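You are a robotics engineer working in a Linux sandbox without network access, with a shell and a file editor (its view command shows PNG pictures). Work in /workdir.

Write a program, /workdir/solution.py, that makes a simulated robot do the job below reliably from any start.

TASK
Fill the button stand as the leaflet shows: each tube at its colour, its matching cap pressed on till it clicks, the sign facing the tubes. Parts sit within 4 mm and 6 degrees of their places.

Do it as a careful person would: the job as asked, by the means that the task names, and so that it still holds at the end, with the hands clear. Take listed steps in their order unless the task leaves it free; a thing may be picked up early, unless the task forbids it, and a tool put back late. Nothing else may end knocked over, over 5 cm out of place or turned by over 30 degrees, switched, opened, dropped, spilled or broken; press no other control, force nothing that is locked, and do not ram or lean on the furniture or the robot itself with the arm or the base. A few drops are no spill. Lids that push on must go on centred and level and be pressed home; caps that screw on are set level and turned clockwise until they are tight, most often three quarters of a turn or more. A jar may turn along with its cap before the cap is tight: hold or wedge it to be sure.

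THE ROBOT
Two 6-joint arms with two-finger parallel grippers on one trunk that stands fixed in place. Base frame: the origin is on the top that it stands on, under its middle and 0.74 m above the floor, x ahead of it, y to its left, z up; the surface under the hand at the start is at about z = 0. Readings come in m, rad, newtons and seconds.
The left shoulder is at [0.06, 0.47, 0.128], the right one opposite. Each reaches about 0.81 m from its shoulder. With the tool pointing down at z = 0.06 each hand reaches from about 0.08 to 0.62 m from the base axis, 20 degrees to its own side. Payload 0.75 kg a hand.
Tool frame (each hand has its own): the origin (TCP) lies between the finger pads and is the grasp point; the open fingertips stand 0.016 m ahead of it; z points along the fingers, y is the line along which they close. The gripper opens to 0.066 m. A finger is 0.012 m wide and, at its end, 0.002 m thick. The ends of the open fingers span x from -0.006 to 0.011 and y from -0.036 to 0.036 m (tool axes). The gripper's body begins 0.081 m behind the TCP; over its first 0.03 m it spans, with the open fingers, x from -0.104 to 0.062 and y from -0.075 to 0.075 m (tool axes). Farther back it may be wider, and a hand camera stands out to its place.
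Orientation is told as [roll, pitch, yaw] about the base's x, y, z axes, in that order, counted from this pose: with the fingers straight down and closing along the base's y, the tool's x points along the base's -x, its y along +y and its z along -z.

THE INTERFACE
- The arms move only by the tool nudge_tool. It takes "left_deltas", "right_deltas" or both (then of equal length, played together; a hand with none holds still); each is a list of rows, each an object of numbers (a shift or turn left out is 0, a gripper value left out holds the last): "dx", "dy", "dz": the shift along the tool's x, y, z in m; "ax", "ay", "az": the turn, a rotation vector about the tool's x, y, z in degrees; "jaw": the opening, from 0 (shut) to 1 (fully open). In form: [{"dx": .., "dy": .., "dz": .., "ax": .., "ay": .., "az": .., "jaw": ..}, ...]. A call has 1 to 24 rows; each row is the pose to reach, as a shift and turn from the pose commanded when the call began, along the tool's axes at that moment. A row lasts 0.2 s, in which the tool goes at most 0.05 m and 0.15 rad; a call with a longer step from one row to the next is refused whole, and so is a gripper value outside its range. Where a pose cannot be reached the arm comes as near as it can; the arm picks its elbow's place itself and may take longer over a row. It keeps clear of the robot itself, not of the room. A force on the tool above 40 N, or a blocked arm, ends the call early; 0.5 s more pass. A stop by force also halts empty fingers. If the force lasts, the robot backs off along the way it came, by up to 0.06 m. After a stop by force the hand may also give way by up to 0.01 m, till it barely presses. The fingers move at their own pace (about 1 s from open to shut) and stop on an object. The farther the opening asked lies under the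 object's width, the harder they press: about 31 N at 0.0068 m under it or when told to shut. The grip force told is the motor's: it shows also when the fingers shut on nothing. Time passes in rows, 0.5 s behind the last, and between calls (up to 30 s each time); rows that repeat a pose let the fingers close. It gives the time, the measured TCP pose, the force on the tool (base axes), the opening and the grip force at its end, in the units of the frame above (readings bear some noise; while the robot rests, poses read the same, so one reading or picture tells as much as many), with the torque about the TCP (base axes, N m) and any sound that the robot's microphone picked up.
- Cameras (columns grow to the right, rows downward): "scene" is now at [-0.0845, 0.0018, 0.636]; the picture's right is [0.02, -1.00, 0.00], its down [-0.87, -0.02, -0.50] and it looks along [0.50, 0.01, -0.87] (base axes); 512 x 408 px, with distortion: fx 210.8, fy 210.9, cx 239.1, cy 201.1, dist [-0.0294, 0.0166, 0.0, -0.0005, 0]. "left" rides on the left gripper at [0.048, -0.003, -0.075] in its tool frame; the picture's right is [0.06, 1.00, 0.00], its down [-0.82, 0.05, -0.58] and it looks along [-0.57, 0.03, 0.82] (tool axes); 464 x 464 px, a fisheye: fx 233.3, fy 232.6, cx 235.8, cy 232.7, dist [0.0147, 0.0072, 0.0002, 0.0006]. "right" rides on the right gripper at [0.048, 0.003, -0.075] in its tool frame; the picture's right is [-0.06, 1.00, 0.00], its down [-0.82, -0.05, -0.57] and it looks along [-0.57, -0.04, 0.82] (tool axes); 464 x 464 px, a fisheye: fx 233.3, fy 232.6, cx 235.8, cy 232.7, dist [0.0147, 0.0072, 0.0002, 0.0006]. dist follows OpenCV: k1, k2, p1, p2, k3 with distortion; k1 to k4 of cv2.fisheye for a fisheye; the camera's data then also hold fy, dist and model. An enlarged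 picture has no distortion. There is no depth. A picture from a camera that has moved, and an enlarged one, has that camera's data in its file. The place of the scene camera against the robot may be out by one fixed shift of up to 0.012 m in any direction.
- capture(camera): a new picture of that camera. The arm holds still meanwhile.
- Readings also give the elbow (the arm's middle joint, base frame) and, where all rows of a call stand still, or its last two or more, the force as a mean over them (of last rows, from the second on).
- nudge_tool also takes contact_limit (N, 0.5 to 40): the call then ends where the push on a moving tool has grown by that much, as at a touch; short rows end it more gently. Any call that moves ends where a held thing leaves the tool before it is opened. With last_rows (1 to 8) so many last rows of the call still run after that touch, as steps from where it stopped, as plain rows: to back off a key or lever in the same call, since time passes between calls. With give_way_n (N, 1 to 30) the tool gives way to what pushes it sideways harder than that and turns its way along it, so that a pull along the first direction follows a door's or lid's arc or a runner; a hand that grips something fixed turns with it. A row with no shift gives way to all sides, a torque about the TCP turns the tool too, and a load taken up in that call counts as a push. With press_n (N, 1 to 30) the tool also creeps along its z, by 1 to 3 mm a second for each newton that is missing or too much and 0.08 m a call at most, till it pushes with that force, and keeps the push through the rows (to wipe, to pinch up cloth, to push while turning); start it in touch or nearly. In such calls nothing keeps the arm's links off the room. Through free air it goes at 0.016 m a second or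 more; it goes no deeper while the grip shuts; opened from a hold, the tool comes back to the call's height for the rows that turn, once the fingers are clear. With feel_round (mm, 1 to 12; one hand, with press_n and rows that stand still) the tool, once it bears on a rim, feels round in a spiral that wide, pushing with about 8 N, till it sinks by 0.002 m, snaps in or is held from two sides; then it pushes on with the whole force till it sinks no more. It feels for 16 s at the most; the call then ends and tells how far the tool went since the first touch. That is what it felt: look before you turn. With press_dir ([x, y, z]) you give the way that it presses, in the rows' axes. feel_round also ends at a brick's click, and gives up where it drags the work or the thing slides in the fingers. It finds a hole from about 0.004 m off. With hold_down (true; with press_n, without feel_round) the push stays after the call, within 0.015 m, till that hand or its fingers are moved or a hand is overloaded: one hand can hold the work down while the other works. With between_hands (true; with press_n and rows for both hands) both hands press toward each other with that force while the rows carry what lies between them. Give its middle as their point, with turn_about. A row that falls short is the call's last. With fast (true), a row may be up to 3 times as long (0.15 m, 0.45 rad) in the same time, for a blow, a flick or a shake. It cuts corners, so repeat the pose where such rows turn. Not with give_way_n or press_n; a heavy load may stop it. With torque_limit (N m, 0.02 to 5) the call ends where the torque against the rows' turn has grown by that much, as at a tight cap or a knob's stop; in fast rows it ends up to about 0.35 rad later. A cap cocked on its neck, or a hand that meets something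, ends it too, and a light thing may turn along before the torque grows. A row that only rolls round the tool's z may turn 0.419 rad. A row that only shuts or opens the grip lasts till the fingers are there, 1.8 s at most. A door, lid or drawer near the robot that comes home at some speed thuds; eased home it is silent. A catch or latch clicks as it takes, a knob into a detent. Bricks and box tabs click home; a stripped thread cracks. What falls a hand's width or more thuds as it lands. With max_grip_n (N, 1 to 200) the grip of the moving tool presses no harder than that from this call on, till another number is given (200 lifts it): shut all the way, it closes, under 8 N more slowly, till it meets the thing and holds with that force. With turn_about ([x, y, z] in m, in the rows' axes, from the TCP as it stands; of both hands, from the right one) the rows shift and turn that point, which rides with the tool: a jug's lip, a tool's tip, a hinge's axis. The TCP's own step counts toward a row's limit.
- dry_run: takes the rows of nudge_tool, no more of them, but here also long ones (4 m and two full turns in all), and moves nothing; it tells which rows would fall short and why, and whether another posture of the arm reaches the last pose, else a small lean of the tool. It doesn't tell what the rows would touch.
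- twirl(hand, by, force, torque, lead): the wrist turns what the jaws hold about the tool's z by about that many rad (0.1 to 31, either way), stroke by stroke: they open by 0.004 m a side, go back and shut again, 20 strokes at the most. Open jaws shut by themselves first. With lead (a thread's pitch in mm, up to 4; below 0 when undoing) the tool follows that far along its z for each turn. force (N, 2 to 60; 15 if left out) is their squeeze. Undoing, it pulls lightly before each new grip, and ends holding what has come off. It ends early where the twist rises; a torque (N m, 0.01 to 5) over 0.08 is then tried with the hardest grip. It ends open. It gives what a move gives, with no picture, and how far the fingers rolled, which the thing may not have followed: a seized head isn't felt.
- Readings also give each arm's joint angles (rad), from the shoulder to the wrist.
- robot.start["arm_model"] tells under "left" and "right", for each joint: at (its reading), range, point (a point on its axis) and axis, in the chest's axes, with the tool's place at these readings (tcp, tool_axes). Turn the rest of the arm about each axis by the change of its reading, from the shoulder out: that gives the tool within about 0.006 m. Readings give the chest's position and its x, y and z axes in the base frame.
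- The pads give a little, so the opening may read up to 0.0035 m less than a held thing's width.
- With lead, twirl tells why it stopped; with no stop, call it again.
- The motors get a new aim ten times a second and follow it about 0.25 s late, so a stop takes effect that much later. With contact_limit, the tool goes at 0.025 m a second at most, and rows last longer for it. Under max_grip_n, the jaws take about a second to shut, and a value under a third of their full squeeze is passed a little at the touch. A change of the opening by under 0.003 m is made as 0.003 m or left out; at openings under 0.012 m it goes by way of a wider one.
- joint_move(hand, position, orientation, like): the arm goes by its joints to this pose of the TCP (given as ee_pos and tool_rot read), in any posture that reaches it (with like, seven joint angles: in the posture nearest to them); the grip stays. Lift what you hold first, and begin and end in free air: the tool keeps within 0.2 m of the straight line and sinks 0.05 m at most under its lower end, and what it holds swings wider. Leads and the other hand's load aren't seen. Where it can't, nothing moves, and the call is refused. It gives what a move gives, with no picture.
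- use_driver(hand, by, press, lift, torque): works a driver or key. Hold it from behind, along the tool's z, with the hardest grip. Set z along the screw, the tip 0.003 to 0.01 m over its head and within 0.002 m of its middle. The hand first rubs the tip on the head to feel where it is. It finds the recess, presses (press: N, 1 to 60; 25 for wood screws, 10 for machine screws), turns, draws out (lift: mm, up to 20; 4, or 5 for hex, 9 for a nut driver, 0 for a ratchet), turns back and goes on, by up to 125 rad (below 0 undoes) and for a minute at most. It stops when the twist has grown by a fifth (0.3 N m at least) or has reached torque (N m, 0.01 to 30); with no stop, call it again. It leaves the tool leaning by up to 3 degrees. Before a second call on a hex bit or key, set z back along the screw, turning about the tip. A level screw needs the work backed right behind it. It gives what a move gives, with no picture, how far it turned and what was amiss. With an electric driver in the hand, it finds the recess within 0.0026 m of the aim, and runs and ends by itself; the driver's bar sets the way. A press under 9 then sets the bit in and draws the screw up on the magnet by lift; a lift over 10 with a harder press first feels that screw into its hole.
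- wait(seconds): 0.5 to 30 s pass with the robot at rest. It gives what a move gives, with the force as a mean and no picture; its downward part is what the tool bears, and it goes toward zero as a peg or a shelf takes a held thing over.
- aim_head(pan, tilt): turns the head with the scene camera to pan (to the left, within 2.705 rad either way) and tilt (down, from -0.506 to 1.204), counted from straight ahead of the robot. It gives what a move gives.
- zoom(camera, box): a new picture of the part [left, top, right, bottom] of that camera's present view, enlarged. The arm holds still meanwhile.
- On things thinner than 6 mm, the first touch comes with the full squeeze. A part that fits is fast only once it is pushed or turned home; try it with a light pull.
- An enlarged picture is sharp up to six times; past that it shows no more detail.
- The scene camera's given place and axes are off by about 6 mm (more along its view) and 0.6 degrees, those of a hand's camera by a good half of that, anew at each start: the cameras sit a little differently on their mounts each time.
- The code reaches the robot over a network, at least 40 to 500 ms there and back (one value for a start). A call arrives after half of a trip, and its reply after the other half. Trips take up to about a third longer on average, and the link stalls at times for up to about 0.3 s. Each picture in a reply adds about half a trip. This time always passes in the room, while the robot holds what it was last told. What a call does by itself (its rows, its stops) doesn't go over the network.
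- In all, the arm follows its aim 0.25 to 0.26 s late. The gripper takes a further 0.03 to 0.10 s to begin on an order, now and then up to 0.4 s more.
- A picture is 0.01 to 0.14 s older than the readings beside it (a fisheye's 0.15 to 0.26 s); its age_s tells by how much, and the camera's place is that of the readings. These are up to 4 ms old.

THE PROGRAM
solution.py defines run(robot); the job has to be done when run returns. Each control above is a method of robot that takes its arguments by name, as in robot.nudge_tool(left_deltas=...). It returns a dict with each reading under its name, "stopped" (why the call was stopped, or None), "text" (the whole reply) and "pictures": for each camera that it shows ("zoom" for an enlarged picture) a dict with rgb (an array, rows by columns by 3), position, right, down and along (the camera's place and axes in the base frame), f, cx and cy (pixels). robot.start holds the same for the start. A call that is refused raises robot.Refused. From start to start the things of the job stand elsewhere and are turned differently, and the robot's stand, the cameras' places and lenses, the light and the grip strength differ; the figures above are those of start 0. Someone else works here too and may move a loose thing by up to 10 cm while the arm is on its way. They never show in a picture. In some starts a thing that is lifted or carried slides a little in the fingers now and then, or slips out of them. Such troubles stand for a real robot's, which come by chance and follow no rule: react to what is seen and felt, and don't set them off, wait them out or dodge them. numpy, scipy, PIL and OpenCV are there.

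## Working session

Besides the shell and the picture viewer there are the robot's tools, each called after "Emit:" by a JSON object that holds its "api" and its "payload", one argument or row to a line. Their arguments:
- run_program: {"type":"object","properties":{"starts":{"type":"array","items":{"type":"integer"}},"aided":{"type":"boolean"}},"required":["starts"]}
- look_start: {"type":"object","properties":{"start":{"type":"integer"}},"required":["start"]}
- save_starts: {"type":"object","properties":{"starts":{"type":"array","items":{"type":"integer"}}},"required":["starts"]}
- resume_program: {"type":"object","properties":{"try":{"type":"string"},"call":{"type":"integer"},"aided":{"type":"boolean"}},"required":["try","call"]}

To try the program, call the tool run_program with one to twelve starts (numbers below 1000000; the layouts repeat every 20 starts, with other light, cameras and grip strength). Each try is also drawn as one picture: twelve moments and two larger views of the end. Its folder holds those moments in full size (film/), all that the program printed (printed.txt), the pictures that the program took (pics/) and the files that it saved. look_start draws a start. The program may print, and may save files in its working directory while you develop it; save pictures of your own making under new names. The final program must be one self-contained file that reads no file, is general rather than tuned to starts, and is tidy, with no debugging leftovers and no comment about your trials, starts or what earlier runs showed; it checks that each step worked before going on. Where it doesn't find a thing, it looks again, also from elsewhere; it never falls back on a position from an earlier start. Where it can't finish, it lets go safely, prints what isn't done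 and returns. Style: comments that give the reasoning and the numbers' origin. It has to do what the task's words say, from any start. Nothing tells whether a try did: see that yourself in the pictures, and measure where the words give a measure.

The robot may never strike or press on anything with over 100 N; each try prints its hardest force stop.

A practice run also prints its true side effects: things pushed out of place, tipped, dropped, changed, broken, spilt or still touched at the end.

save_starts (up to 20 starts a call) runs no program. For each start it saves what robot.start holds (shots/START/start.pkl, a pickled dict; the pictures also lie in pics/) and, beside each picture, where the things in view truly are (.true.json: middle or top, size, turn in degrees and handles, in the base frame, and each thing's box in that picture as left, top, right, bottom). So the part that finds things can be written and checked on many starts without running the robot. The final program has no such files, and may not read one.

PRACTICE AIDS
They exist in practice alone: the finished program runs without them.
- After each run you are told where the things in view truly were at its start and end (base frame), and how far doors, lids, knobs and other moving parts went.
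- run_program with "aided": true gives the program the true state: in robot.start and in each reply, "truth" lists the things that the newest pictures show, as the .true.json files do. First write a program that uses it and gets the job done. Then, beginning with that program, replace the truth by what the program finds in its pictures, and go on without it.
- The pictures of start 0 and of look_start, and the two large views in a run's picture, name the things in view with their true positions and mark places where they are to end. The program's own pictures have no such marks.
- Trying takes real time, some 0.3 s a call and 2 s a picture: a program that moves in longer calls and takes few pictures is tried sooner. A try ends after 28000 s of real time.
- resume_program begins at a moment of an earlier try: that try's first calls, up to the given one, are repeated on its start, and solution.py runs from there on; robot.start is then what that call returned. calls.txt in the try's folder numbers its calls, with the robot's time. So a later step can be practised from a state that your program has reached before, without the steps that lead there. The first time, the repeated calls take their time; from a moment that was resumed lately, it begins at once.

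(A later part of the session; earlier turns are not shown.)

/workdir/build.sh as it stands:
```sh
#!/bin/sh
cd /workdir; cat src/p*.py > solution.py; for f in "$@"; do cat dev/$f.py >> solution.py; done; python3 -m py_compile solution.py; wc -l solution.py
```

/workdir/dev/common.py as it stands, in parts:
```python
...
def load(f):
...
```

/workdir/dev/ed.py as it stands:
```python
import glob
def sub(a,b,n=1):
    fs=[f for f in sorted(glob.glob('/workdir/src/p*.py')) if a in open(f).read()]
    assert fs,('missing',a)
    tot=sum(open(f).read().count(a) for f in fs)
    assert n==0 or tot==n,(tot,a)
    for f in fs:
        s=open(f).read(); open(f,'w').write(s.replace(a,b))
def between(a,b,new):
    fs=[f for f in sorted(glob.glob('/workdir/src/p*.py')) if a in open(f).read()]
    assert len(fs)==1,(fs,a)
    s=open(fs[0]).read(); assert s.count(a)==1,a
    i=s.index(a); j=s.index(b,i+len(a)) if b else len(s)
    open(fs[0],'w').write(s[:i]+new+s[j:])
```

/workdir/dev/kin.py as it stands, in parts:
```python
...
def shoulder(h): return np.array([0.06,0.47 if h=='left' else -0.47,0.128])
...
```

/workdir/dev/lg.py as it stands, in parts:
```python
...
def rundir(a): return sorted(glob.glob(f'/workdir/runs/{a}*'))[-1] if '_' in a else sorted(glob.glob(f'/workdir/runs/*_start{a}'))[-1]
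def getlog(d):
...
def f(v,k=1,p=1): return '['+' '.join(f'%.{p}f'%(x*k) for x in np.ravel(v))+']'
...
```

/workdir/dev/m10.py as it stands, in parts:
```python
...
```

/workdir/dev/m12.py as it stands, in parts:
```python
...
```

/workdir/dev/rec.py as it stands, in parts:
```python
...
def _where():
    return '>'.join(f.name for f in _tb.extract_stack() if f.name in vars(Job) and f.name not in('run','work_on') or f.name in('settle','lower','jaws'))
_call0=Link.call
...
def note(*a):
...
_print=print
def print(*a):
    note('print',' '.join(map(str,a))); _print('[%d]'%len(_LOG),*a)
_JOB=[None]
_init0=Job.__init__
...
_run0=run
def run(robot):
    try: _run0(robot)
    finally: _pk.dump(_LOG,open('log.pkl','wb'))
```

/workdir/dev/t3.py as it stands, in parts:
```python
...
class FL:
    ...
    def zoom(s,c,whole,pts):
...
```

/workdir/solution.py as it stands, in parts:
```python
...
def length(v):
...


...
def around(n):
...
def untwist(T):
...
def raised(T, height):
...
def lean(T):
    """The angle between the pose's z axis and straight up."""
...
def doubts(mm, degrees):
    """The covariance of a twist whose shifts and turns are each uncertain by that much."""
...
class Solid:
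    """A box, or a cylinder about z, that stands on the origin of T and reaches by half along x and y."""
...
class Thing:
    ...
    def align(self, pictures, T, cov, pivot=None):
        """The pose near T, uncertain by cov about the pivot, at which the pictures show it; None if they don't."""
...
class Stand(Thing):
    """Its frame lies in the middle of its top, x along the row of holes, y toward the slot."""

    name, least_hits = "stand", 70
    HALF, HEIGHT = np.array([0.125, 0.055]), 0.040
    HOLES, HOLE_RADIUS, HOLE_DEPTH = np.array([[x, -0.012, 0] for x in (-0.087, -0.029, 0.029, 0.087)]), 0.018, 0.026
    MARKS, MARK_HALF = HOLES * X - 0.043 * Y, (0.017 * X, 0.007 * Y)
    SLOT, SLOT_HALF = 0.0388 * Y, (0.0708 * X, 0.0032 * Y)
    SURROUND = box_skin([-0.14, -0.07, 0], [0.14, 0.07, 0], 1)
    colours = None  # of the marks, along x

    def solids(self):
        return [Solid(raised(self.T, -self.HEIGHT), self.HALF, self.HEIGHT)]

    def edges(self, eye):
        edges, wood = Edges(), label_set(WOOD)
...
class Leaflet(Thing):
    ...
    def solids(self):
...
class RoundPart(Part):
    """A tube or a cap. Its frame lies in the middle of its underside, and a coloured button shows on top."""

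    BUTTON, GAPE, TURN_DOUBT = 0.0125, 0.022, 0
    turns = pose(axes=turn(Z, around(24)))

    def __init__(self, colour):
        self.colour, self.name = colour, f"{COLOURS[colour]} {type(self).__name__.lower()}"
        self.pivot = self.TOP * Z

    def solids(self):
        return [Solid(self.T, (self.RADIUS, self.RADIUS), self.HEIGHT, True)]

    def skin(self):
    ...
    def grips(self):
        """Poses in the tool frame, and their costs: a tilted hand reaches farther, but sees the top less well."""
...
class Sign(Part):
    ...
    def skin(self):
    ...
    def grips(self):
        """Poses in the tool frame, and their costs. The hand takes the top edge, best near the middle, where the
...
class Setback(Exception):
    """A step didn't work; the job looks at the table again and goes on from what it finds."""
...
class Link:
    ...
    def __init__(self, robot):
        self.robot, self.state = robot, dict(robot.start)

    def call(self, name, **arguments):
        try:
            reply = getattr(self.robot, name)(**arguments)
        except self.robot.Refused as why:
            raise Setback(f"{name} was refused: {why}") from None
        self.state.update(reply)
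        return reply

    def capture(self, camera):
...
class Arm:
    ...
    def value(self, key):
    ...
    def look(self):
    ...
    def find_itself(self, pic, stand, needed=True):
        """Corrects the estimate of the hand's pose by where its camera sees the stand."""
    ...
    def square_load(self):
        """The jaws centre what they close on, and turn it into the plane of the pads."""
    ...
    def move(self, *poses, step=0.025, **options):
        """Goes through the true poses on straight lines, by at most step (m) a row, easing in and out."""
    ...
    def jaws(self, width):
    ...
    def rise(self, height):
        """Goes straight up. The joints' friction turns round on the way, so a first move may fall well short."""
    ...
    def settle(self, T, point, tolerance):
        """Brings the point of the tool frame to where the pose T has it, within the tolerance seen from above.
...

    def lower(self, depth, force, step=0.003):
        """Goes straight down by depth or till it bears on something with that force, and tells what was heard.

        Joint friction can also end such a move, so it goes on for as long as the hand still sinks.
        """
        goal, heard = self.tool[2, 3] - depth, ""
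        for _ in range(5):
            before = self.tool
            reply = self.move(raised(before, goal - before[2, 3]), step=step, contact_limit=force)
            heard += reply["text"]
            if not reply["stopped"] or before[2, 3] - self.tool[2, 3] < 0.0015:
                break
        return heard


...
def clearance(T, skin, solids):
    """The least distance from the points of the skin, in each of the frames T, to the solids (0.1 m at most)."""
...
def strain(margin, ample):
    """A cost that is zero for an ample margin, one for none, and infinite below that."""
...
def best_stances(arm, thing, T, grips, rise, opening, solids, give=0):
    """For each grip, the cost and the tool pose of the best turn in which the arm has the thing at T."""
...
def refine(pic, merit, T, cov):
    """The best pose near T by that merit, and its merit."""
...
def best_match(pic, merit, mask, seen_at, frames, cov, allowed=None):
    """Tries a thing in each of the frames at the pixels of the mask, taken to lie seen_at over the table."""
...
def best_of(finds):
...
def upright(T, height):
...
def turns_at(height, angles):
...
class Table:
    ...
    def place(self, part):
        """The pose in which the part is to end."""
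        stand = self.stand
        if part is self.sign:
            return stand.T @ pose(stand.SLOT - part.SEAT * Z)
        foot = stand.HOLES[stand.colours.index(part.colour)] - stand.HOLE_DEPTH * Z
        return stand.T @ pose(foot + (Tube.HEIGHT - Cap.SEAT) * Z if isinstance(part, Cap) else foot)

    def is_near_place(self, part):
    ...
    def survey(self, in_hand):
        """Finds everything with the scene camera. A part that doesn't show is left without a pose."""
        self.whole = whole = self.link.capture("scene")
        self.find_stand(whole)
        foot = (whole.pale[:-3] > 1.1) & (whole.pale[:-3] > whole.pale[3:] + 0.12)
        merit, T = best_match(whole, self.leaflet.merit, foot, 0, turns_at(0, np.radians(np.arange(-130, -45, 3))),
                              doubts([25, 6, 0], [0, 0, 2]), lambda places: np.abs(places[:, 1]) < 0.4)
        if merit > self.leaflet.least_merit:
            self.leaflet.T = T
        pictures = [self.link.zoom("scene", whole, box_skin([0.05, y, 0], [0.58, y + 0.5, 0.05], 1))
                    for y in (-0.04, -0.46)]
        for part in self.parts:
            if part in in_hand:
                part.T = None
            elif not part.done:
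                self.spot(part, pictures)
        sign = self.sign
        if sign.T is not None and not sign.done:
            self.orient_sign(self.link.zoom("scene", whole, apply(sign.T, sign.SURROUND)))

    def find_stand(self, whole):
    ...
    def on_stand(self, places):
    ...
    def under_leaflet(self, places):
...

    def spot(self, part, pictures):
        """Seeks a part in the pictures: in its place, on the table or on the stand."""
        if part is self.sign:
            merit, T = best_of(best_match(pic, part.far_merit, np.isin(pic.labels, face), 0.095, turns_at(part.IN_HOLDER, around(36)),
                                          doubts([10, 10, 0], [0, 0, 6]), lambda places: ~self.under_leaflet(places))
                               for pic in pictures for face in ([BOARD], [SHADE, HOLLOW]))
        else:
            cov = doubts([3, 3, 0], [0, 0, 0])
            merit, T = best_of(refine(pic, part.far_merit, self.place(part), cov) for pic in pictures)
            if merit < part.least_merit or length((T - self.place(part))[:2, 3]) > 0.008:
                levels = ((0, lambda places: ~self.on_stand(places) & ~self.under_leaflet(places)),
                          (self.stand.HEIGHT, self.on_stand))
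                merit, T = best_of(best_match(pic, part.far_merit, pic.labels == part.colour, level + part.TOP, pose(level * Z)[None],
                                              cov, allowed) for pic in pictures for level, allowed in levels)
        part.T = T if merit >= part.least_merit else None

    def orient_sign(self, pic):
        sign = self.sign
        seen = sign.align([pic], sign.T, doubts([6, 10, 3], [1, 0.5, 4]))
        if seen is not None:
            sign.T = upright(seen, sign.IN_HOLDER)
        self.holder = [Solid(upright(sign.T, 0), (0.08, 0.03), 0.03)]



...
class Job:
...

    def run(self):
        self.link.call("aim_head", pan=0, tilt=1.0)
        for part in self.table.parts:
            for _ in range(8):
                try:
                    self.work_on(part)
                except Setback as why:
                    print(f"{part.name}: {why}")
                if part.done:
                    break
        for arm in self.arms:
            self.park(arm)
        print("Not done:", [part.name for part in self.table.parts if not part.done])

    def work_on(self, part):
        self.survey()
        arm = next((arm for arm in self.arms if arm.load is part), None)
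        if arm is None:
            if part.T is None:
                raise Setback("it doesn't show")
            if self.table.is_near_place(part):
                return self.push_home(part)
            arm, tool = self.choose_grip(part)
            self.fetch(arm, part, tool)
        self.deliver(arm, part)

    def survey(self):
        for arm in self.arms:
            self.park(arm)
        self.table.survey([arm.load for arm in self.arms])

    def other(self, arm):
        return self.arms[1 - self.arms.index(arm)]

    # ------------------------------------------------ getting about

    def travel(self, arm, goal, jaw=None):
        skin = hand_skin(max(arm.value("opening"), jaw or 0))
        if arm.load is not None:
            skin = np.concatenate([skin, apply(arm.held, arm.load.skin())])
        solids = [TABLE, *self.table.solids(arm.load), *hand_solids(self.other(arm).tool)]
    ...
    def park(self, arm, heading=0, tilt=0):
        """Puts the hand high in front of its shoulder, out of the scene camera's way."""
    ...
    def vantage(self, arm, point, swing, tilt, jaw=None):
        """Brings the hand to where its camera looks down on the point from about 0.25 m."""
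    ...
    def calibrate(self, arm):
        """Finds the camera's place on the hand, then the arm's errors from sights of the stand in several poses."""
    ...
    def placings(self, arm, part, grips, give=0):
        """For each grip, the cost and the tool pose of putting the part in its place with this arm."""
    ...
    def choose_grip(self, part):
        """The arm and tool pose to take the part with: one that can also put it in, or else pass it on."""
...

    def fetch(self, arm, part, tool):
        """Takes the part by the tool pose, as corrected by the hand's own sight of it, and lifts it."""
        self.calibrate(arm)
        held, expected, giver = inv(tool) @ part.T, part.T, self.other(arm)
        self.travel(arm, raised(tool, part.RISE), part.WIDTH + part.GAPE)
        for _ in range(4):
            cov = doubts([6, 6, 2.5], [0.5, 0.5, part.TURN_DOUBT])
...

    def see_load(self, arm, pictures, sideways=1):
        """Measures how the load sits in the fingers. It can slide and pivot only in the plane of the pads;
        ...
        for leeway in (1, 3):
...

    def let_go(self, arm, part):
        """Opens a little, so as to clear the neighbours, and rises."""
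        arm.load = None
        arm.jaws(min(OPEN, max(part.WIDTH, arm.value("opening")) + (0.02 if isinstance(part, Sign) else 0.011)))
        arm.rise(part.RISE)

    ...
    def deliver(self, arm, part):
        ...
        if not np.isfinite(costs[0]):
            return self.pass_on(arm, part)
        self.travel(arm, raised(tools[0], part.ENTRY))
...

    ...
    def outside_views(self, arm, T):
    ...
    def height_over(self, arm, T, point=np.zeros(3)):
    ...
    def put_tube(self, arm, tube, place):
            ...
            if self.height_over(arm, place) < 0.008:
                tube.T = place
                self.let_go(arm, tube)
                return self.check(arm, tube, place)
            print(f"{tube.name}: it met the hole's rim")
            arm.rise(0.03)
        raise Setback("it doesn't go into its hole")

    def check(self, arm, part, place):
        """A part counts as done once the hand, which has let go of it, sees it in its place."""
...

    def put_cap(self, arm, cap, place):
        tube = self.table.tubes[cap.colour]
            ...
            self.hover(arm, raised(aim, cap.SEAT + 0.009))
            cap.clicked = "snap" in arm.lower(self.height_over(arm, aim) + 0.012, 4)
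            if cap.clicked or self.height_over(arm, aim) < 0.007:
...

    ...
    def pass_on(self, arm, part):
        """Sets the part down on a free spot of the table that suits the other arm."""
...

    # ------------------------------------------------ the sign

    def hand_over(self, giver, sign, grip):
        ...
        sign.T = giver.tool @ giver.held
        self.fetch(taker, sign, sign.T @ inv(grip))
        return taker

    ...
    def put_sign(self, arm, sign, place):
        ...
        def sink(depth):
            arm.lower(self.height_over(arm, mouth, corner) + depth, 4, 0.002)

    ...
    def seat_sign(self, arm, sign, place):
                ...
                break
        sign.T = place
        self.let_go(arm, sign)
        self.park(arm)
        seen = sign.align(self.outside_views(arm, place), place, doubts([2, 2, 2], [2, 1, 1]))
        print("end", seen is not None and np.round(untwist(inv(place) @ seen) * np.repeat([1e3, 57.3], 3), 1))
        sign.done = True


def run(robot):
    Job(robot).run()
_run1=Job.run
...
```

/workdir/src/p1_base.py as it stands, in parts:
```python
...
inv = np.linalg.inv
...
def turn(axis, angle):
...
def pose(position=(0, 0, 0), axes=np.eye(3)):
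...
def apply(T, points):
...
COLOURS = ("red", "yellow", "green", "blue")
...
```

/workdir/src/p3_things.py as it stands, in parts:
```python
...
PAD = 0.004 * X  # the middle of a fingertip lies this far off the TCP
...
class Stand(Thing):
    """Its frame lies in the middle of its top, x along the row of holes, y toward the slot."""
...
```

```bash
cd /workdir/dev && cat > m13.py <<'E'
import sys; runs=sys.argv[1:]; sys.argv=['x']
from lg import *
for run in runs:
    log=getlog(rundir(run)); tr={}; o=[]
    for l in log:
        tr.update({t['name']:t for t in l['truth'] or []})
        S=pose(tr['button stand']['centre'][:2]+[.04],turn(Z,np.radians(tr['button stand']['yaw']))); t=tr['buttons sign']
        if 'seat_sign' in l['where'] and l['name']=='nudge_tool' and 'park' not in l['where']:
            h=next(k[:-7] for k in l['kw'] if k.endswith('_deltas')); A=l['arms'][h]
            o.append(f"{l['n']} {l['where'][-5:]} {f(apply(inv(S),t['centre']),1e3)} t{t['tilt']} pad{f(apply(inv(l['stand'])@A['tool'],PAD),1e3)} F{f(l['state'][h+'_contact_force']@S[:3,:3])}")
    print(run,*o,sep='\n   ')
E
python3 m13.py 0 2 6 13; python3 m12.py 6 47 93; python3 m10.py 6 | head -12 | cut -c1-130;  python3 dr.py 13 92,93 1.5; python3 lg.py 13 92-93
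```

```text
0
   55 guide [-0.7 38.1 54.0] t0 pad[-21.0 38.2 124.0] F[-2.8 0.5 -1.1]
   56 guide [-0.7 38.1 56.0] t0 pad[-20.3 37.5 125.3] F[-3.3 0.4 -1.4]
   60 _sign [-0.7 38.1 57.0] t0 pad[-20.7 37.9 127.2] F[-3.7 1.1 -2.1]
   61 >jaws [-1.6 37.6 54.0] t0 pad[-20.7 37.7 127.8] F[-4.4 -0.1 -1.9]
   62 et_go [-1.6 37.6 54.0] t0 pad[-20.1 38.1 170.6] F[-2.2 0.3 -1.3]
2
   97 guide [-3.3 39.4 58.0] t3 pad[-33.8 39.0 118.1] F[-0.0 1.8 -0.1]
   98 guide [-3.0 38.5 58.0] t2 pad[-33.0 37.3 118.7] F[-0.9 2.0 0.6]
   102 _sign [-2.1 38.8 59.0] t2 pad[-31.9 38.7 119.7] F[0.5 1.6 0.0]
   103 _sign [-2.1 38.8 59.0] t2 pad[-31.8 38.6 119.6] F[0.3 0.4 0.2]
   104 >jaws [-0.8 38.3 54.0] t0 pad[-32.5 38.9 119.0] F[-1.2 1.1 -0.8]
   105 et_go [-0.8 38.3 54.0] t0 pad[-32.5 39.0 152.9] F[0.4 -0.6 -2.3]
   106 et_go [-0.8 38.3 54.0] t0 pad[-32.9 38.1 164.2] F[-0.1 -1.1 -1.9]
6
   94 guide [3.0 36.6 56.0] t2 pad[22.0 38.9 121.8] F[-0.5 -0.7 0.3]
   95 guide [2.1 37.2 56.0] t2 pad[22.0 39.1 121.6] F[-0.7 3.1 2.3]
   99 _sign [1.3 37.7 54.0] t1 pad[19.4 39.5 119.7] F[-0.2 6.7 2.1]
   100 >jaws [0.5 34.7 54.0] t3 pad[20.3 39.3 115.8] F[0.6 6.6 -0.2]
   101 et_go [0.5 34.7 54.0] t3 pad[19.9 38.6 156.4] F[-0.4 0.7 -1.0]
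   102 et_go [0.5 34.7 54.0] t3 pad[20.0 39.3 161.6] F[-0.1 2.2 -0.8]
13
   83 guide [2.7 39.0 63.0] t2 pad[2.2 40.6 129.4] F[0.6 4.2 -2.0]
   84 guide [0.7 38.0 61.0] t1 pad[0.1 38.5 127.3] F[2.3 4.8 -1.9]
   88 _sign [-1.3 38.0 60.0] t0 pad[-3.7 38.0 126.2] F[2.1 5.6 -1.4]
   89 >jaws [-1.4 35.0 54.0] t2 pad[-8.9 39.6 126.3] F[1.1 3.4 -1.1]
   90 et_go [-1.4 35.0 54.0] t2 pad[-9.4 40.6 171.9] F[0.7 4.6 -1.9]
50 put_sign>guide tcp [29.1 38.7 140.7] corner [71.1 38.5 -11.1] rot [-0.0 3.9 -0.1] F [-1.6 -2.0 0.8]  ('[423 -35 114]', 4)
51 put_sign>guide tcp [29.2 38.0 140.9] corner [72.4 38.6 -10.6] rot [0.1 3.4 0.4] F [-3.0 -5.9 -0.9]  ('[423 -36 114]', 4)
55 put_sign>guide tcp [29.8 38.0 143.6] corner [72.9 39.1 -7.9] rot [0.2 3.4 0.8] F [-2.3 -4.6 -1.5]  ('[423 -36 117]', 4)
56 put_sign>guide tcp [30.1 38.2 143.7] corner [74.0 39.5 -7.5] rot [0.2 3.1 0.8] F [-2.7 -4.4 -0.2]  ('[423 -36 117]', 5)
57 put_sign>lower tcp [30.5 39.0 137.9] corner [74.6 41.3 -13.3] rot [0.6 3.1 0.8] F [-2.3 -1.0 1.6]  ('[424 -36 111]', 5)
61 put_sign>guide tcp [31.4 40.1 133.3] corner [77.7 41.3 -17.3] rot [0.3 2.3 0.4] F [-0.8 4.8 1.3]  ('[424 -36 107]', 5)
62 put_sign>guide tcp [32.1 38.9 135.5] corner [79.9 38.6 -14.6] rot [-0.4 1.7 0.9] F [-2.1 -0.4 -2.4]  ('[424 -37 110]', 6)
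66 put_sign>guide tcp [34.1 40.8 139.9] corner [85.9 38.5 -8.8] rot [-1.1 0.1 0.6] F [-1.0 -0.8 -2.9]  ('[425 -38 114]', 7)
67 put_sign>guide tcp [33.8 39.6 144.9] corner [87.7 39.4 -3.1] rot [-0.4 -0.6 0.8] F [0.1 4.5 -1.9]  ('[425 -38 118]', 6)
68 put_sign>lower tcp [32.8 39.5 137.4] corner [87.1 41.0 -10.5] rot [0.3 -0.8 0.7] F [-0.5 3.3 0.4]  ('[424 -37 111]', 6)
72 put_sign>guide tcp [28.8 38.8 138.0] corner [87.9 39.7 -7.9] rot [-0.1 -2.7 1.2] F [-1.8 -1.2 -2.1]  ('[423 -36 111]', 5)
73 put_sign>guide tcp [28.8 39.0 141.4] corner [89.4 39.8 -4.0] rot [0.0 -3.3 0.8] F [-0.8 2.4 -2.2]  ('[423 -36 114]', 5)
77 put_sign>guide tcp [28.9 38.2 143.5] corner [90.7 39.0 -1.4] rot [-0.1 -3.7 1.0] F [-2.0 0.6 -1.8]  ('[423 -37 116]', 5)
78 put_sign>guide tcp [29.4 38.3 146.9] corner [91.8 39.9 2.2] rot [0.2 -4.0 1.2] F [-0.7 -1.5 -3.1]  ('[423 -37 120]', 5)
79 put_sign>lower tcp [29.5 38.7 147.5] corner [92.2 40.3 3.0] rot [0.3 -4.1 0.9] F [-0.8 -4.2 -1.6] STOP ('[423 -37 120]', 5)
83 put_sign>guide tcp [29.3 39.3 145.9] corner [92.0 41.3 1.5] rot [0.4 -4.1 0.8] F [0.5 4.0 0.6]  ('[424 -36 119]', 5)
84 put_sign>guide tcp [28.1 38.5 144.4] corner [92.1 40.6 0.5] rot [0.4 -4.6 1.2] F [-0.6 -1.0 0.2]  ('[423 -36 117]', 4)
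88 put_sign>guide tcp [27.5 38.3 143.7] corner [91.9 40.6 -0.1] rot [0.4 -4.8 1.3] F [-2.0 -3.0 0.3]  ('[422 -36 116]', 4)
89 put_sign>guide tcp [27.6 37.3 143.4] corner [92.2 39.6 -0.2] rot [0.3 -4.9 1.5] F [-3.0 -0.6 0.8]  ('[422 -36 116]', 4)
90 put_sign>lower tcp [28.1 37.8 136.3] corner [93.7 41.4 -6.9] rot [0.9 -5.3 1.3] F [-0.3 1.7 1.0]  ('[422 -36 109]', 5)
39 est centre [7.4 42.1 111.5] rot [1.1 -1.5 -0.5] true [6.6 40.2 113.0] 2 0.0 296
45 est centre [1.5 39.3 90.3] rot [0.6 5.1 -0.3] true [1.3 37.7 91.0] 5 0.0 223
49 est centre [1.4 39.1 81.0] rot [0.9 5.1 -0.4] true [1.3 37.7 82.0] 5 0.0 215
54 est centre [7.1 38.2 73.3] rot [1.1 3.9 -0.2] true [6.6 36.6 74.0] 4 0.0 229
60 est centre [7.8 38.9 70.5] rot [1.1 4.5 0.2] true [7.1 37.4 71.0] 5 0.0 216
65 est centre [8.5 38.1 68.9] rot [1.0 5.5 -0.1] true [8.0 36.8 70.0] 6 0.0 219
71 est centre [9.1 38.9 70.2] rot [1.0 5.8 -0.1] true [8.0 36.8 71.0] 6 0.0 205
76 est centre [7.5 38.5 73.7] rot [1.0 4.2 0.0] true [6.6 36.6 75.0] 4 0.0 224
82 est centre [8.8 38.9 79.6] rot [1.3 4.1 -0.1] true [7.4 36.0 80.0] 5 0.0 216
87 est centre [7.0 37.9 76.6] rot [1.0 3.9 0.4] true [6.6 36.6 77.0] 4 1.0 238
93 est centre [6.7 37.4 68.4] rot [1.6 4.3 0.4] true [6.0 35.7 69.0] 5 1.0 205
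98 est centre [3.1 38.8 55.2] rot [1.2 1.2 0.3] true [2.1 37.2 56.0] 2 0.0 203
92 t_sign>seat_sign>outside_views zoom s | sign [-1.4 -1.0 0.3][5.9 0.0 -0.0] 181/0.46
93 t_sign>seat_sign>outside_views zoom l | sign [-1.4 -1.0 0.3][5.9 0.0 -0.0] 181/0.46 || end [-1.5  9.3  0.8  5.9  0.  -0. ]
```

View /workdir/view/a.png

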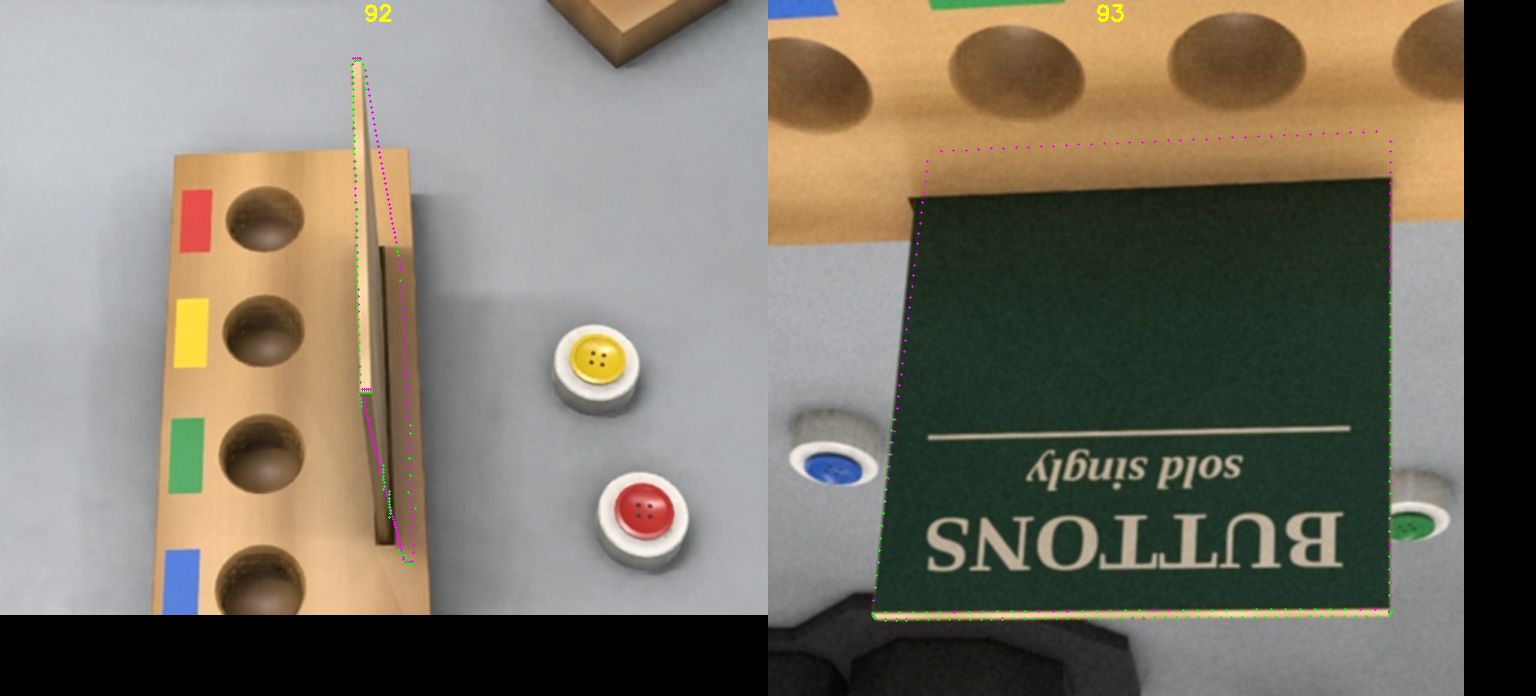

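```bash
cd /workdir/dev && python3 - <<'E'
from lg import *
log=getlog(rundir('008_start1'))
for l in log:
    if 'snap' in l['text'] or 'heard' in l['text']: print(l['n'],l['where'],[x for x in l['text'].split('\n') if 'heard' in x or 'snap' in x])
print(log[60]['text'][:1500])
E
```

```text
152 deliver>put_cap>lower ['heard: snap']
265 fetch>travel ['heard: thud']
326 deliver>put_cap>press>lower ['heard: snap']
352 deliver>put_cap>press>lower ['heard: snap']
410 deliver>put_cap>lower ['heard: snap']
clock: 112.8
left_ee_pos: [0.3094, 0.0522, 0.1067]
left_tool_rot: [-0.019, -0.22, -0.997]
left_contact_force: [-0.4, 1.0, -0.9]
left_wrist_torque: [-0.05, -0.04, -0.01]
left_opening: 0.0304
left_grip_force: 33.0
left_joint angles: [1.028, 0.34, 0.0, 1.532, 0.014, 1.049, 0.023]
left_elbow: [0.1409, 0.3359, 0.391]
right_ee_pos: [0.2762, -0.4422, 0.2654]
right_tool_rot: [0.016, 0.002, 0.127]
right_contact_force: [-0.6, 0.5, -0.1]
right_wrist_torque: [0.01, -0.02, 0.03]
right_opening: 0.0659
right_grip_force: 0.0
right_joint angles: [0.113, -0.456, 0.0, 1.888, 0.016, 1.712, -0.012]
right_elbow: [-0.018, -0.479, 0.424]
left joints allow a turn about the tool's z of: [2.967, -2.967]
chest position: [0.0001, 0.0002, 0.1279]
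chest axes: [[1.0, 0.0, 0.0], [0.0, 1.0, 0.0], [0.0, 0.0, 1.0]]
head pan, tilt: [0.002, 0.998]
stopped in row 4 (left hand): the force on the tool changed by as much as was asked; the commanded pose now lies on the row's line, as far along as the tool got
```

```bash
cd /workdir/dev && python3 - <<'E'
from ed import *
sub('''        self.robot, self.state = robot, dict(robot.start)
''','''        self.robot, self.state, self.clicks = robot, dict(robot.start), 0
''')
sub('''        self.state.update(reply)
''','''        self.state.update(reply)
        self.clicks += "snap" in reply["text"]
''')
between('    def lower(self, depth, force, step=0.003):',None,'''    def lower(self, depth, force, step=0.003, short=np.inf):
        """Goes straight down by depth, or till it bears on something with that force.

        Joint friction can also end such a move, so it goes on for as long as the hand still sinks. It also goes on
        where it has fallen short by more than short.
        """
        goal = self.tool[2, 3] - depth
        for _ in range(5):
            before = self.tool
            reply = self.move(raised(before, goal - before[2, 3]), step=step, contact_limit=force)
            if before[2, 3] - self.tool[2, 3] < 0.0015 or not (reply["stopped"] or self.tool[2, 3] - goal > short):
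                break
''')
sub("arm.lower(self.height_over(arm, mouth, corner) + depth, 4, 0.002)","arm.lower(self.height_over(arm, mouth, corner) + depth, 4, 0.002, 0.003)")
sub("SLOT, SLOT_HALF = 0.0388 * Y","SLOT, SLOT_HALF = 0.0385 * Y")
between('    def run(self):','    def survey(self):','''    def run(self):
        table = self.table
        self.attempt("head", self.link.call, "aim_head", pan=0, tilt=1.0)
        for part in table.parts:
            if not isinstance(part, Cap) or table.tubes[part.colour].done:
                self.finish(part)
        for arm in self.arms:
            self.attempt(arm.name + " arm", self.park, arm)
        left = [part.name for part in table.parts if not part.done]
        print("Not done: " + ", ".join(left) if left else "All tubes, caps and the sign are in place.")

    @staticmethod
    def attempt(subject, step, *arguments, **named):
        try:
            step(*arguments, **named)
        except Setback as why:
            print(f"{subject}: {why}")

    def finish(self, part):
        """Works on the part till it is done. One that won't go in is set down again, so that the hands are free."""
        for _ in range(7):
            self.attempt(part.name, self.work_on, part)
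            if part.done:
                return
        for arm in self.arms * 3:
            if arm.load is not None:
                self.attempt(part.name, self.set_down, arm, arm.load)

    def work_on(self, part):
        """Goes on with the part from wherever it is now: on the table, in a hand, or in its place but not home."""
        self.survey()
        arm = next((arm for arm in self.arms if arm.load is part), None)
        if arm is None:
            if part.T is None:
                self.seek(part)
            arm, tool = self.choose_grip(part)
            held, in_place = self.approach(arm, part, tool), self.table.is_near_place(part)
            if in_place and isinstance(part, RoundPart) and part.clicked and self.check(arm, part, part.T):
                return
            self.grasp(arm, part, held)
            if in_place and isinstance(part, Cap):
                return self.press_home(arm, part)
            arm.rise(part.RISE)
        self.deliver(arm, part)

''')
sub('''    def other(self, arm):''','''    def seek(self, part):
        """Looks for a part that the scene camera doesn't show, with the hands' cameras from several places."""
        for x, y in ((0.3, 0.22), (0.3, -0.22), (0.45, 0.1), (0.45, -0.1), (0.15, 0.15), (0.15, -0.15), (0.35, 0.42), (0.35, -0.42)):
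            arm = self.arms[y < 0]
            self.park(self.other(arm))
            try:
                self.table.spot(part, [self.vantage(arm, np.array([x, y, 0]), 0, 0.3)])
            except Setback:
                continue
            if part.T is not None:
                return self.park(arm)
        raise Setback("no camera shows it")

    def other(self, arm):''')
between('    def fetch(self, arm, part, tool):','    def see_load(','''    def approach(self, arm, part, tool):
        """Brings the open hand over the tool pose, and gives the part's pose in that frame: the grip to be taken."""
        self.calibrate(arm)
        self.travel(arm, raised(tool, part.RISE), part.WIDTH + part.GAPE)
        return inv(tool) @ part.T

    def grasp(self, arm, part, held):
        """Takes that grip on the part, as the hand's own camera now shows it."""
        expected, cov = part.T, doubts([6, 6, 2.5], [0.5, 0.5, part.TURN_DOUBT])
        for _ in range(4):
            seen = part.align([arm.look()], expected, cov)
            if seen is None and isinstance(part, Sign):  # edge on over its wooden holder it may not stand out
                seen = part.align([self.link.zoom("scene", self.table.whole, apply(expected, part.SURROUND))], expected, cov)
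            if seen is None or length((seen - expected)[:3, 3]) > 0.025:
                raise Setback("it isn't where it was")
            part.T, tool = seen, seen @ inv(held)
            if length((arm.tool - tool)[:2, 3]) < 0.0015:
                break
            arm.settle(raised(tool, part.RISE), PAD, 0.001)
        arm.lower(arm.tool[2, 3] - tool[2, 3], 6, 0.005)
        # The fingers close only on what is between them: it may have been moved at the last moment.
        if isinstance(part, RoundPart):
            seen = part.align([arm.look()], part.T, doubts([2.5, 2.5, 2], [0.5, 0.5, 0]))
        if seen is None or np.any(np.abs(apply(inv(arm.tool) @ seen @ inv(held), PAD) - PAD) > 0.006):
            arm.rise(part.RISE)
            raise Setback("it isn't between the fingers")
        arm.held = inv(arm.tool) @ seen
        arm.jaws(0)
        if not part.least_opening < arm.value("opening") < part.WIDTH + 0.003:
            self.let_go(arm, part)
            raise Setback("the fingers didn't close on it")
        arm.load, part.T = part, None
        arm.square_load()

''')
sub('''        self.fetch(taker, sign, sign.T @ inv(grip))
''','''        self.grasp(taker, sign, self.approach(taker, sign, sign.T @ inv(grip)))
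        self.let_go(giver, sign)
        self.park(giver)
''')
sub('''        arm.load = None
        arm.jaws(min(''','''        if arm.load is part and self.other(arm).load is not part:
            part.T = arm.tool @ arm.held
        arm.load = None
        arm.jaws(min(''')
sub('''                tube.T = place
                self.let_go(arm, tube)
                return self.check(arm, tube, place)
''','''                self.let_go(arm, tube)
                if not self.check(arm, tube, place):
                    raise Setback("it isn't seen in its hole")
                return
''')
between('    def check(self, arm, part, place):','    def put_cap(','''    def check(self, arm, part, near):
        """A part counts as done once the hand, which has let go of it, sees it in its place."""
        pic, place = arm.look(), self.table.place(part)
        arm.find_itself(pic, self.table.stand)
        seen = part.align([pic], near, doubts([2.5, 2.5, 2.5], [1.5, 1.5, 0]))
        if seen is not None:
            off = (seen - place)[:3, 3]
            print(f"{part.name} is off by", np.round(off * 1000, 1), np.round(np.degrees(lean(seen)), 1))
            part.T, part.done = seen, length(off[:2]) < 0.004 and abs(off[2]) < 0.004 and lean(seen) < np.radians(6)
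        return part.done

''')
between('''            cap.clicked = "snap" in arm.lower''','''    # ------------------------------------------------ the sign''','''            clicks = self.link.clicks
            arm.lower(self.height_over(arm, aim) + 0.012, 4)
            cap.clicked = self.link.clicks > clicks
            if cap.clicked or self.height_over(arm, aim) < 0.007:
                return self.press_home(arm, cap)
            print(f"{cap.name}: it met the tube's rim")
            arm.rise(cap.ENTRY - self.height_over(arm, aim))
        raise Setback("it doesn't go onto its tube")

    def press_home(self, arm, cap):
        """Presses the cap down, harder each time, till it clicks. A stop on force also takes the push off again."""
        clicks = self.link.clicks
        for force in (8, 12, 16):
            if not cap.clicked:
                arm.lower(0.06, force)
                cap.clicked = self.link.clicks > clicks
        self.let_go(arm, cap)
        if not cap.clicked:
            raise Setback("it didn't click")
        if not self.check(arm, cap, cap.T):
            raise Setback("it isn't seen on its tube")

    def set_down(self, arm, part, taker=None):
        """Stands the part on a free spot of the table; with a taker, on one from which that arm can put it in."""
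        solids, (grips, grip_costs) = self.table.solids(part), part.grips()
        spots = pose([[x, y, 0] for x in np.arange(0.12, 0.45, 0.03) for y in np.arange(-0.3, 0.31, 0.03)])
        farthest = np.max([length(spots[:, :2, 3] - a.shoulder[:2]) for a in (arm, taker or arm)], 0)
        room = np.minimum(clearance(spots, part.skin(), solids), 0.06) + 0.2 * np.minimum(0, 0.52 - farthest)
        onward = grip_costs + self.placings(taker, part, grips)[0] if taker else 0
        options = []
        for k in np.argsort(-room)[:12]:
            spot = spots[k] @ upright(pose(axes=(arm.tool @ arm.held)[:3, :3]), 0)
            costs, tools = best_stances(arm, part, spot, arm.held[None], part.RISE, part.WIDTH + 0.01, solids)
            if taker:
                costs += np.min(best_stances(taker, part, spot, grips, part.RISE, part.WIDTH + part.GAPE, solids)[0] + onward)
            options.append((costs[0] + 3 * strain(room[k] - 0.01, 0.05), tools[0]))
        cost, tool = min(options, key=lambda option: option[0])
        if not np.isfinite(cost):
            raise Setback("there is no spot to set it down")
        spot = tool @ arm.held
        self.travel(arm, raised(tool, part.RISE))
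        self.see_load(arm, [arm.look()])
        arm.settle(raised(spot, 0.02) @ inv(arm.held), PAD, 0.003)
        arm.lower(0.04, 4)
        self.let_go(arm, part)

''')
sub("return self.pass_on(arm, part)","return self.set_down(arm, part, self.other(arm))")
between('''        sign.T = place
        self.let_go(arm, sign)''','\ndef run(robot):','''        self.let_go(arm, sign)
        self.park(arm)
        seen = sign.align(self.outside_views(arm, place), place, doubts([2, 2, 2], [2, 2, 1]))
        print("end", seen is not None and np.round(untwist(inv(place) @ seen) * np.repeat([1e3, 57.3], 3), 1))
        if seen is None or np.abs(apply(inv(place) @ seen, [sign.HALF * X, -sign.HALF * X])[:, 2]).max() > 0.005:
            raise Setback("it isn't seen down in its slot")
        sign.done = True

''')
sub('''    BUTTON, GAPE, TURN_DOUBT = 0.0125, 0.022, 0
''','''    BUTTON, GAPE, TURN_DOUBT = 0.0125, 0.022, 0
    clicked = True  # a tube needs no click
''')
sub('''        if sign.T is not None and not sign.done:
            self.orient_sign(self.link.zoom("scene", whole, apply(sign.T, sign.SURROUND)))
''','''        if sign.T is not None and not sign.done:
            self.orient_sign(self.link.zoom("scene", whole, apply(sign.T, sign.SURROUND)))
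''')
between('''        if part is self.sign:
            merit, T = best_of(''','''        part.T = T if merit''','''        cov = doubts([3, 3, 3], [1, 3, 0]) if part is self.sign else doubts([3, 3, 0], [0, 0, 0])
        merit, T = best_of(refine(pic, part.far_merit, self.place(part), cov) for pic in pictures)
        if merit < part.least_merit or length((T - self.place(part))[:2, 3]) > 0.008:
            if part is self.sign:
                merit, T = best_of(best_match(pic, part.far_merit, np.isin(pic.labels, face), 0.095, turns_at(part.IN_HOLDER, around(36)),
                                              doubts([10, 10, 0], [0, 0, 6]), self.on_table)
                                   for pic in pictures for face in ([BOARD], [SHADE, HOLLOW]))
            else:
                merit, T = best_of(best_match(pic, part.far_merit, pic.labels == part.colour, level + part.TOP, pose(level * Z)[None], cov, allowed)
                                   for pic in pictures for level, allowed in ((0, self.on_table), (self.stand.HEIGHT, self.on_stand)))
''')
sub('''    def spot(self, part, pictures):''','''    def on_table(self, places):
        return ~self.on_stand(places) & ~self.under_leaflet(places)

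    def spot(self, part, pictures):''')
between('''        if seen is not None:
            sign.T = upright(seen, sign.IN_HOLDER)''',None,'''        if self.is_near_place(sign):
            sign.T = sign.T if seen is None else seen
        else:
            sign.T = upright(sign.T if seen is None else seen, sign.IN_HOLDER)
            self.holder = [Solid(upright(sign.T, 0), (0.08, 0.03), 0.03)]
''')
E
cd .. && sed -i "s/or f.name in('settle','lower','jaws'))/and f.name not in('attempt','finish') or f.name in('settle','lower','jaws'))/" dev/rec.py && ./build.sh rec && python3 -m pyflakes solution.py; cat dev/t3.py | head -40
```

```text
1609 solution.py
from common import *
import time
exec(source('1','2','3','4','5','6'))
class FL:
    def __init__(s,sh): s.sh=sh; s.k=0
    def capture(s,c): return Picture(load(s.sh[0][0]))
    def zoom(s,c,whole,pts):
        p=Picture(load(s.sh[[3,1,2,4][s.k]][0]),whole.white); s.k+=1; p.T=whole.T; return p
for s in range(10):
    log,sh=shots(f'runs/005_start{s}'); tr=truth0(s); t=Table(FL(sh)); t0=time.time(); t.survey([])
    S=pose(tr['button stand']['centre'][:2]+[.04],turn(Z,np.radians(tr['button stand']['yaw'])))
    off=(t.stand.T-S)[:2,3]
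    o=f'{s} {time.time()-t0:.1f}s off {(off*1e3).round()} yaw {np.degrees(wrap(bearing(t.stand.T[:3,0])-bearing(S[:3,0]))):.1f} |'
    for p in t.parts:
        n='buttons sign' if p is t.sign else p.name.replace(' ',' button ')
        o+=f' {p.least_merit:.0f}:'+('None' if p.T is None else '%.0f'%(1e3*length(p.T[:2,3]-off-tr[n]['centre'][:2])))
    o+=' syaw %.1f'%np.degrees(wrap(bearing(t.sign.T[:3,0])-np.radians(tr['buttons sign']['yaw'])))
    L=pose(tr['leaflet']['centre'][:2]+[0],turn(Z,np.radians(tr['leaflet']['yaw'])))@pose(-.08*Y)
    print(o,'leaf %.0f'%t.leaflet.least_merit,None if t.leaflet.T is None else (untwist(inv(L)@pose([*-off,0])@t.leaflet.T)[[0,1,5]]*[1e3,1e3,57]).round())
python3.13: No module named pyflakes
```

```bash
cd /workdir && python3 - <<'E'
s=open('dev/rec.py').read()
s=s.replace("note('print',' '.join(map(str,a))); _print('[%d]'%len(_LOG),*a)","note('print',' '.join(map(str,a)))\n    if str(a[0]).startswith(('Not done','All tubes')): _print(*a)")
open('dev/rec.py','w').write(s)
E
./build.sh rec; cat > dev/sm.py <<'E'
# summary of runs: sm.py 012 [v]
import sys; args=sys.argv[1:]; sys.argv=['x']
from lg import *
import re
verbose='v' in args
for d in sorted((d for a in args if a!='v' for d in glob.glob(f'/workdir/runs/{a}*')),key=lambda d:(d.split('_start')[0],int(d.split('start')[-1]))):
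    try: log=pickle.load(open(d+'/log.pkl','rb'))
    except Exception as e: print(d,'no log'); continue
    tr={}; o=[]
    for l in log:
        tr.update({t['name']:t for t in l['truth'] or []})
        for x in l['text'].split('\n'):
            if x.startswith('heard') and x!='heard: snap': o.append(f"{l['n']}!{x[7:]}@{l['where'][-22:]}")
        for n in l['notes']:
            if n[0]=='print' and (verbose or not re.match(r'corners|down|end|.* is off by|All tubes',n[1])): o.append(f"{l['n']}:{n[1]}")
    e=''
    if tr:
        S=pose(tr['button stand']['centre'][:2]+[.04],turn(Z,np.radians(tr['button stand']['yaw'])))
        for k in ('tube','cap'):
            E=[];Tl=[]
            for c in COLOURS:
                t=tr[f'{c} button {k}']; p=apply(inv(S),t['centre'])-[0,0,.019 if k=='tube' else .0597]
                E.append(length(p-Stand.HOLES).min()*1e3); Tl.append(t['tilt'])
            e+=f' {k}{f(E)} t{max(Tl)}'
        t=tr['buttons sign']; e+=f" sign{f(apply(inv(S),t['centre'])-[0,.0382,.054],1e3)} t{t['tilt']}"
    print(d.split('/')[-1],len(log),'snaps',sum('snap' in l['text'] for l in log),e,''.join('\n     '+x for x in o))
E
```

```text
1610 solution.py
```

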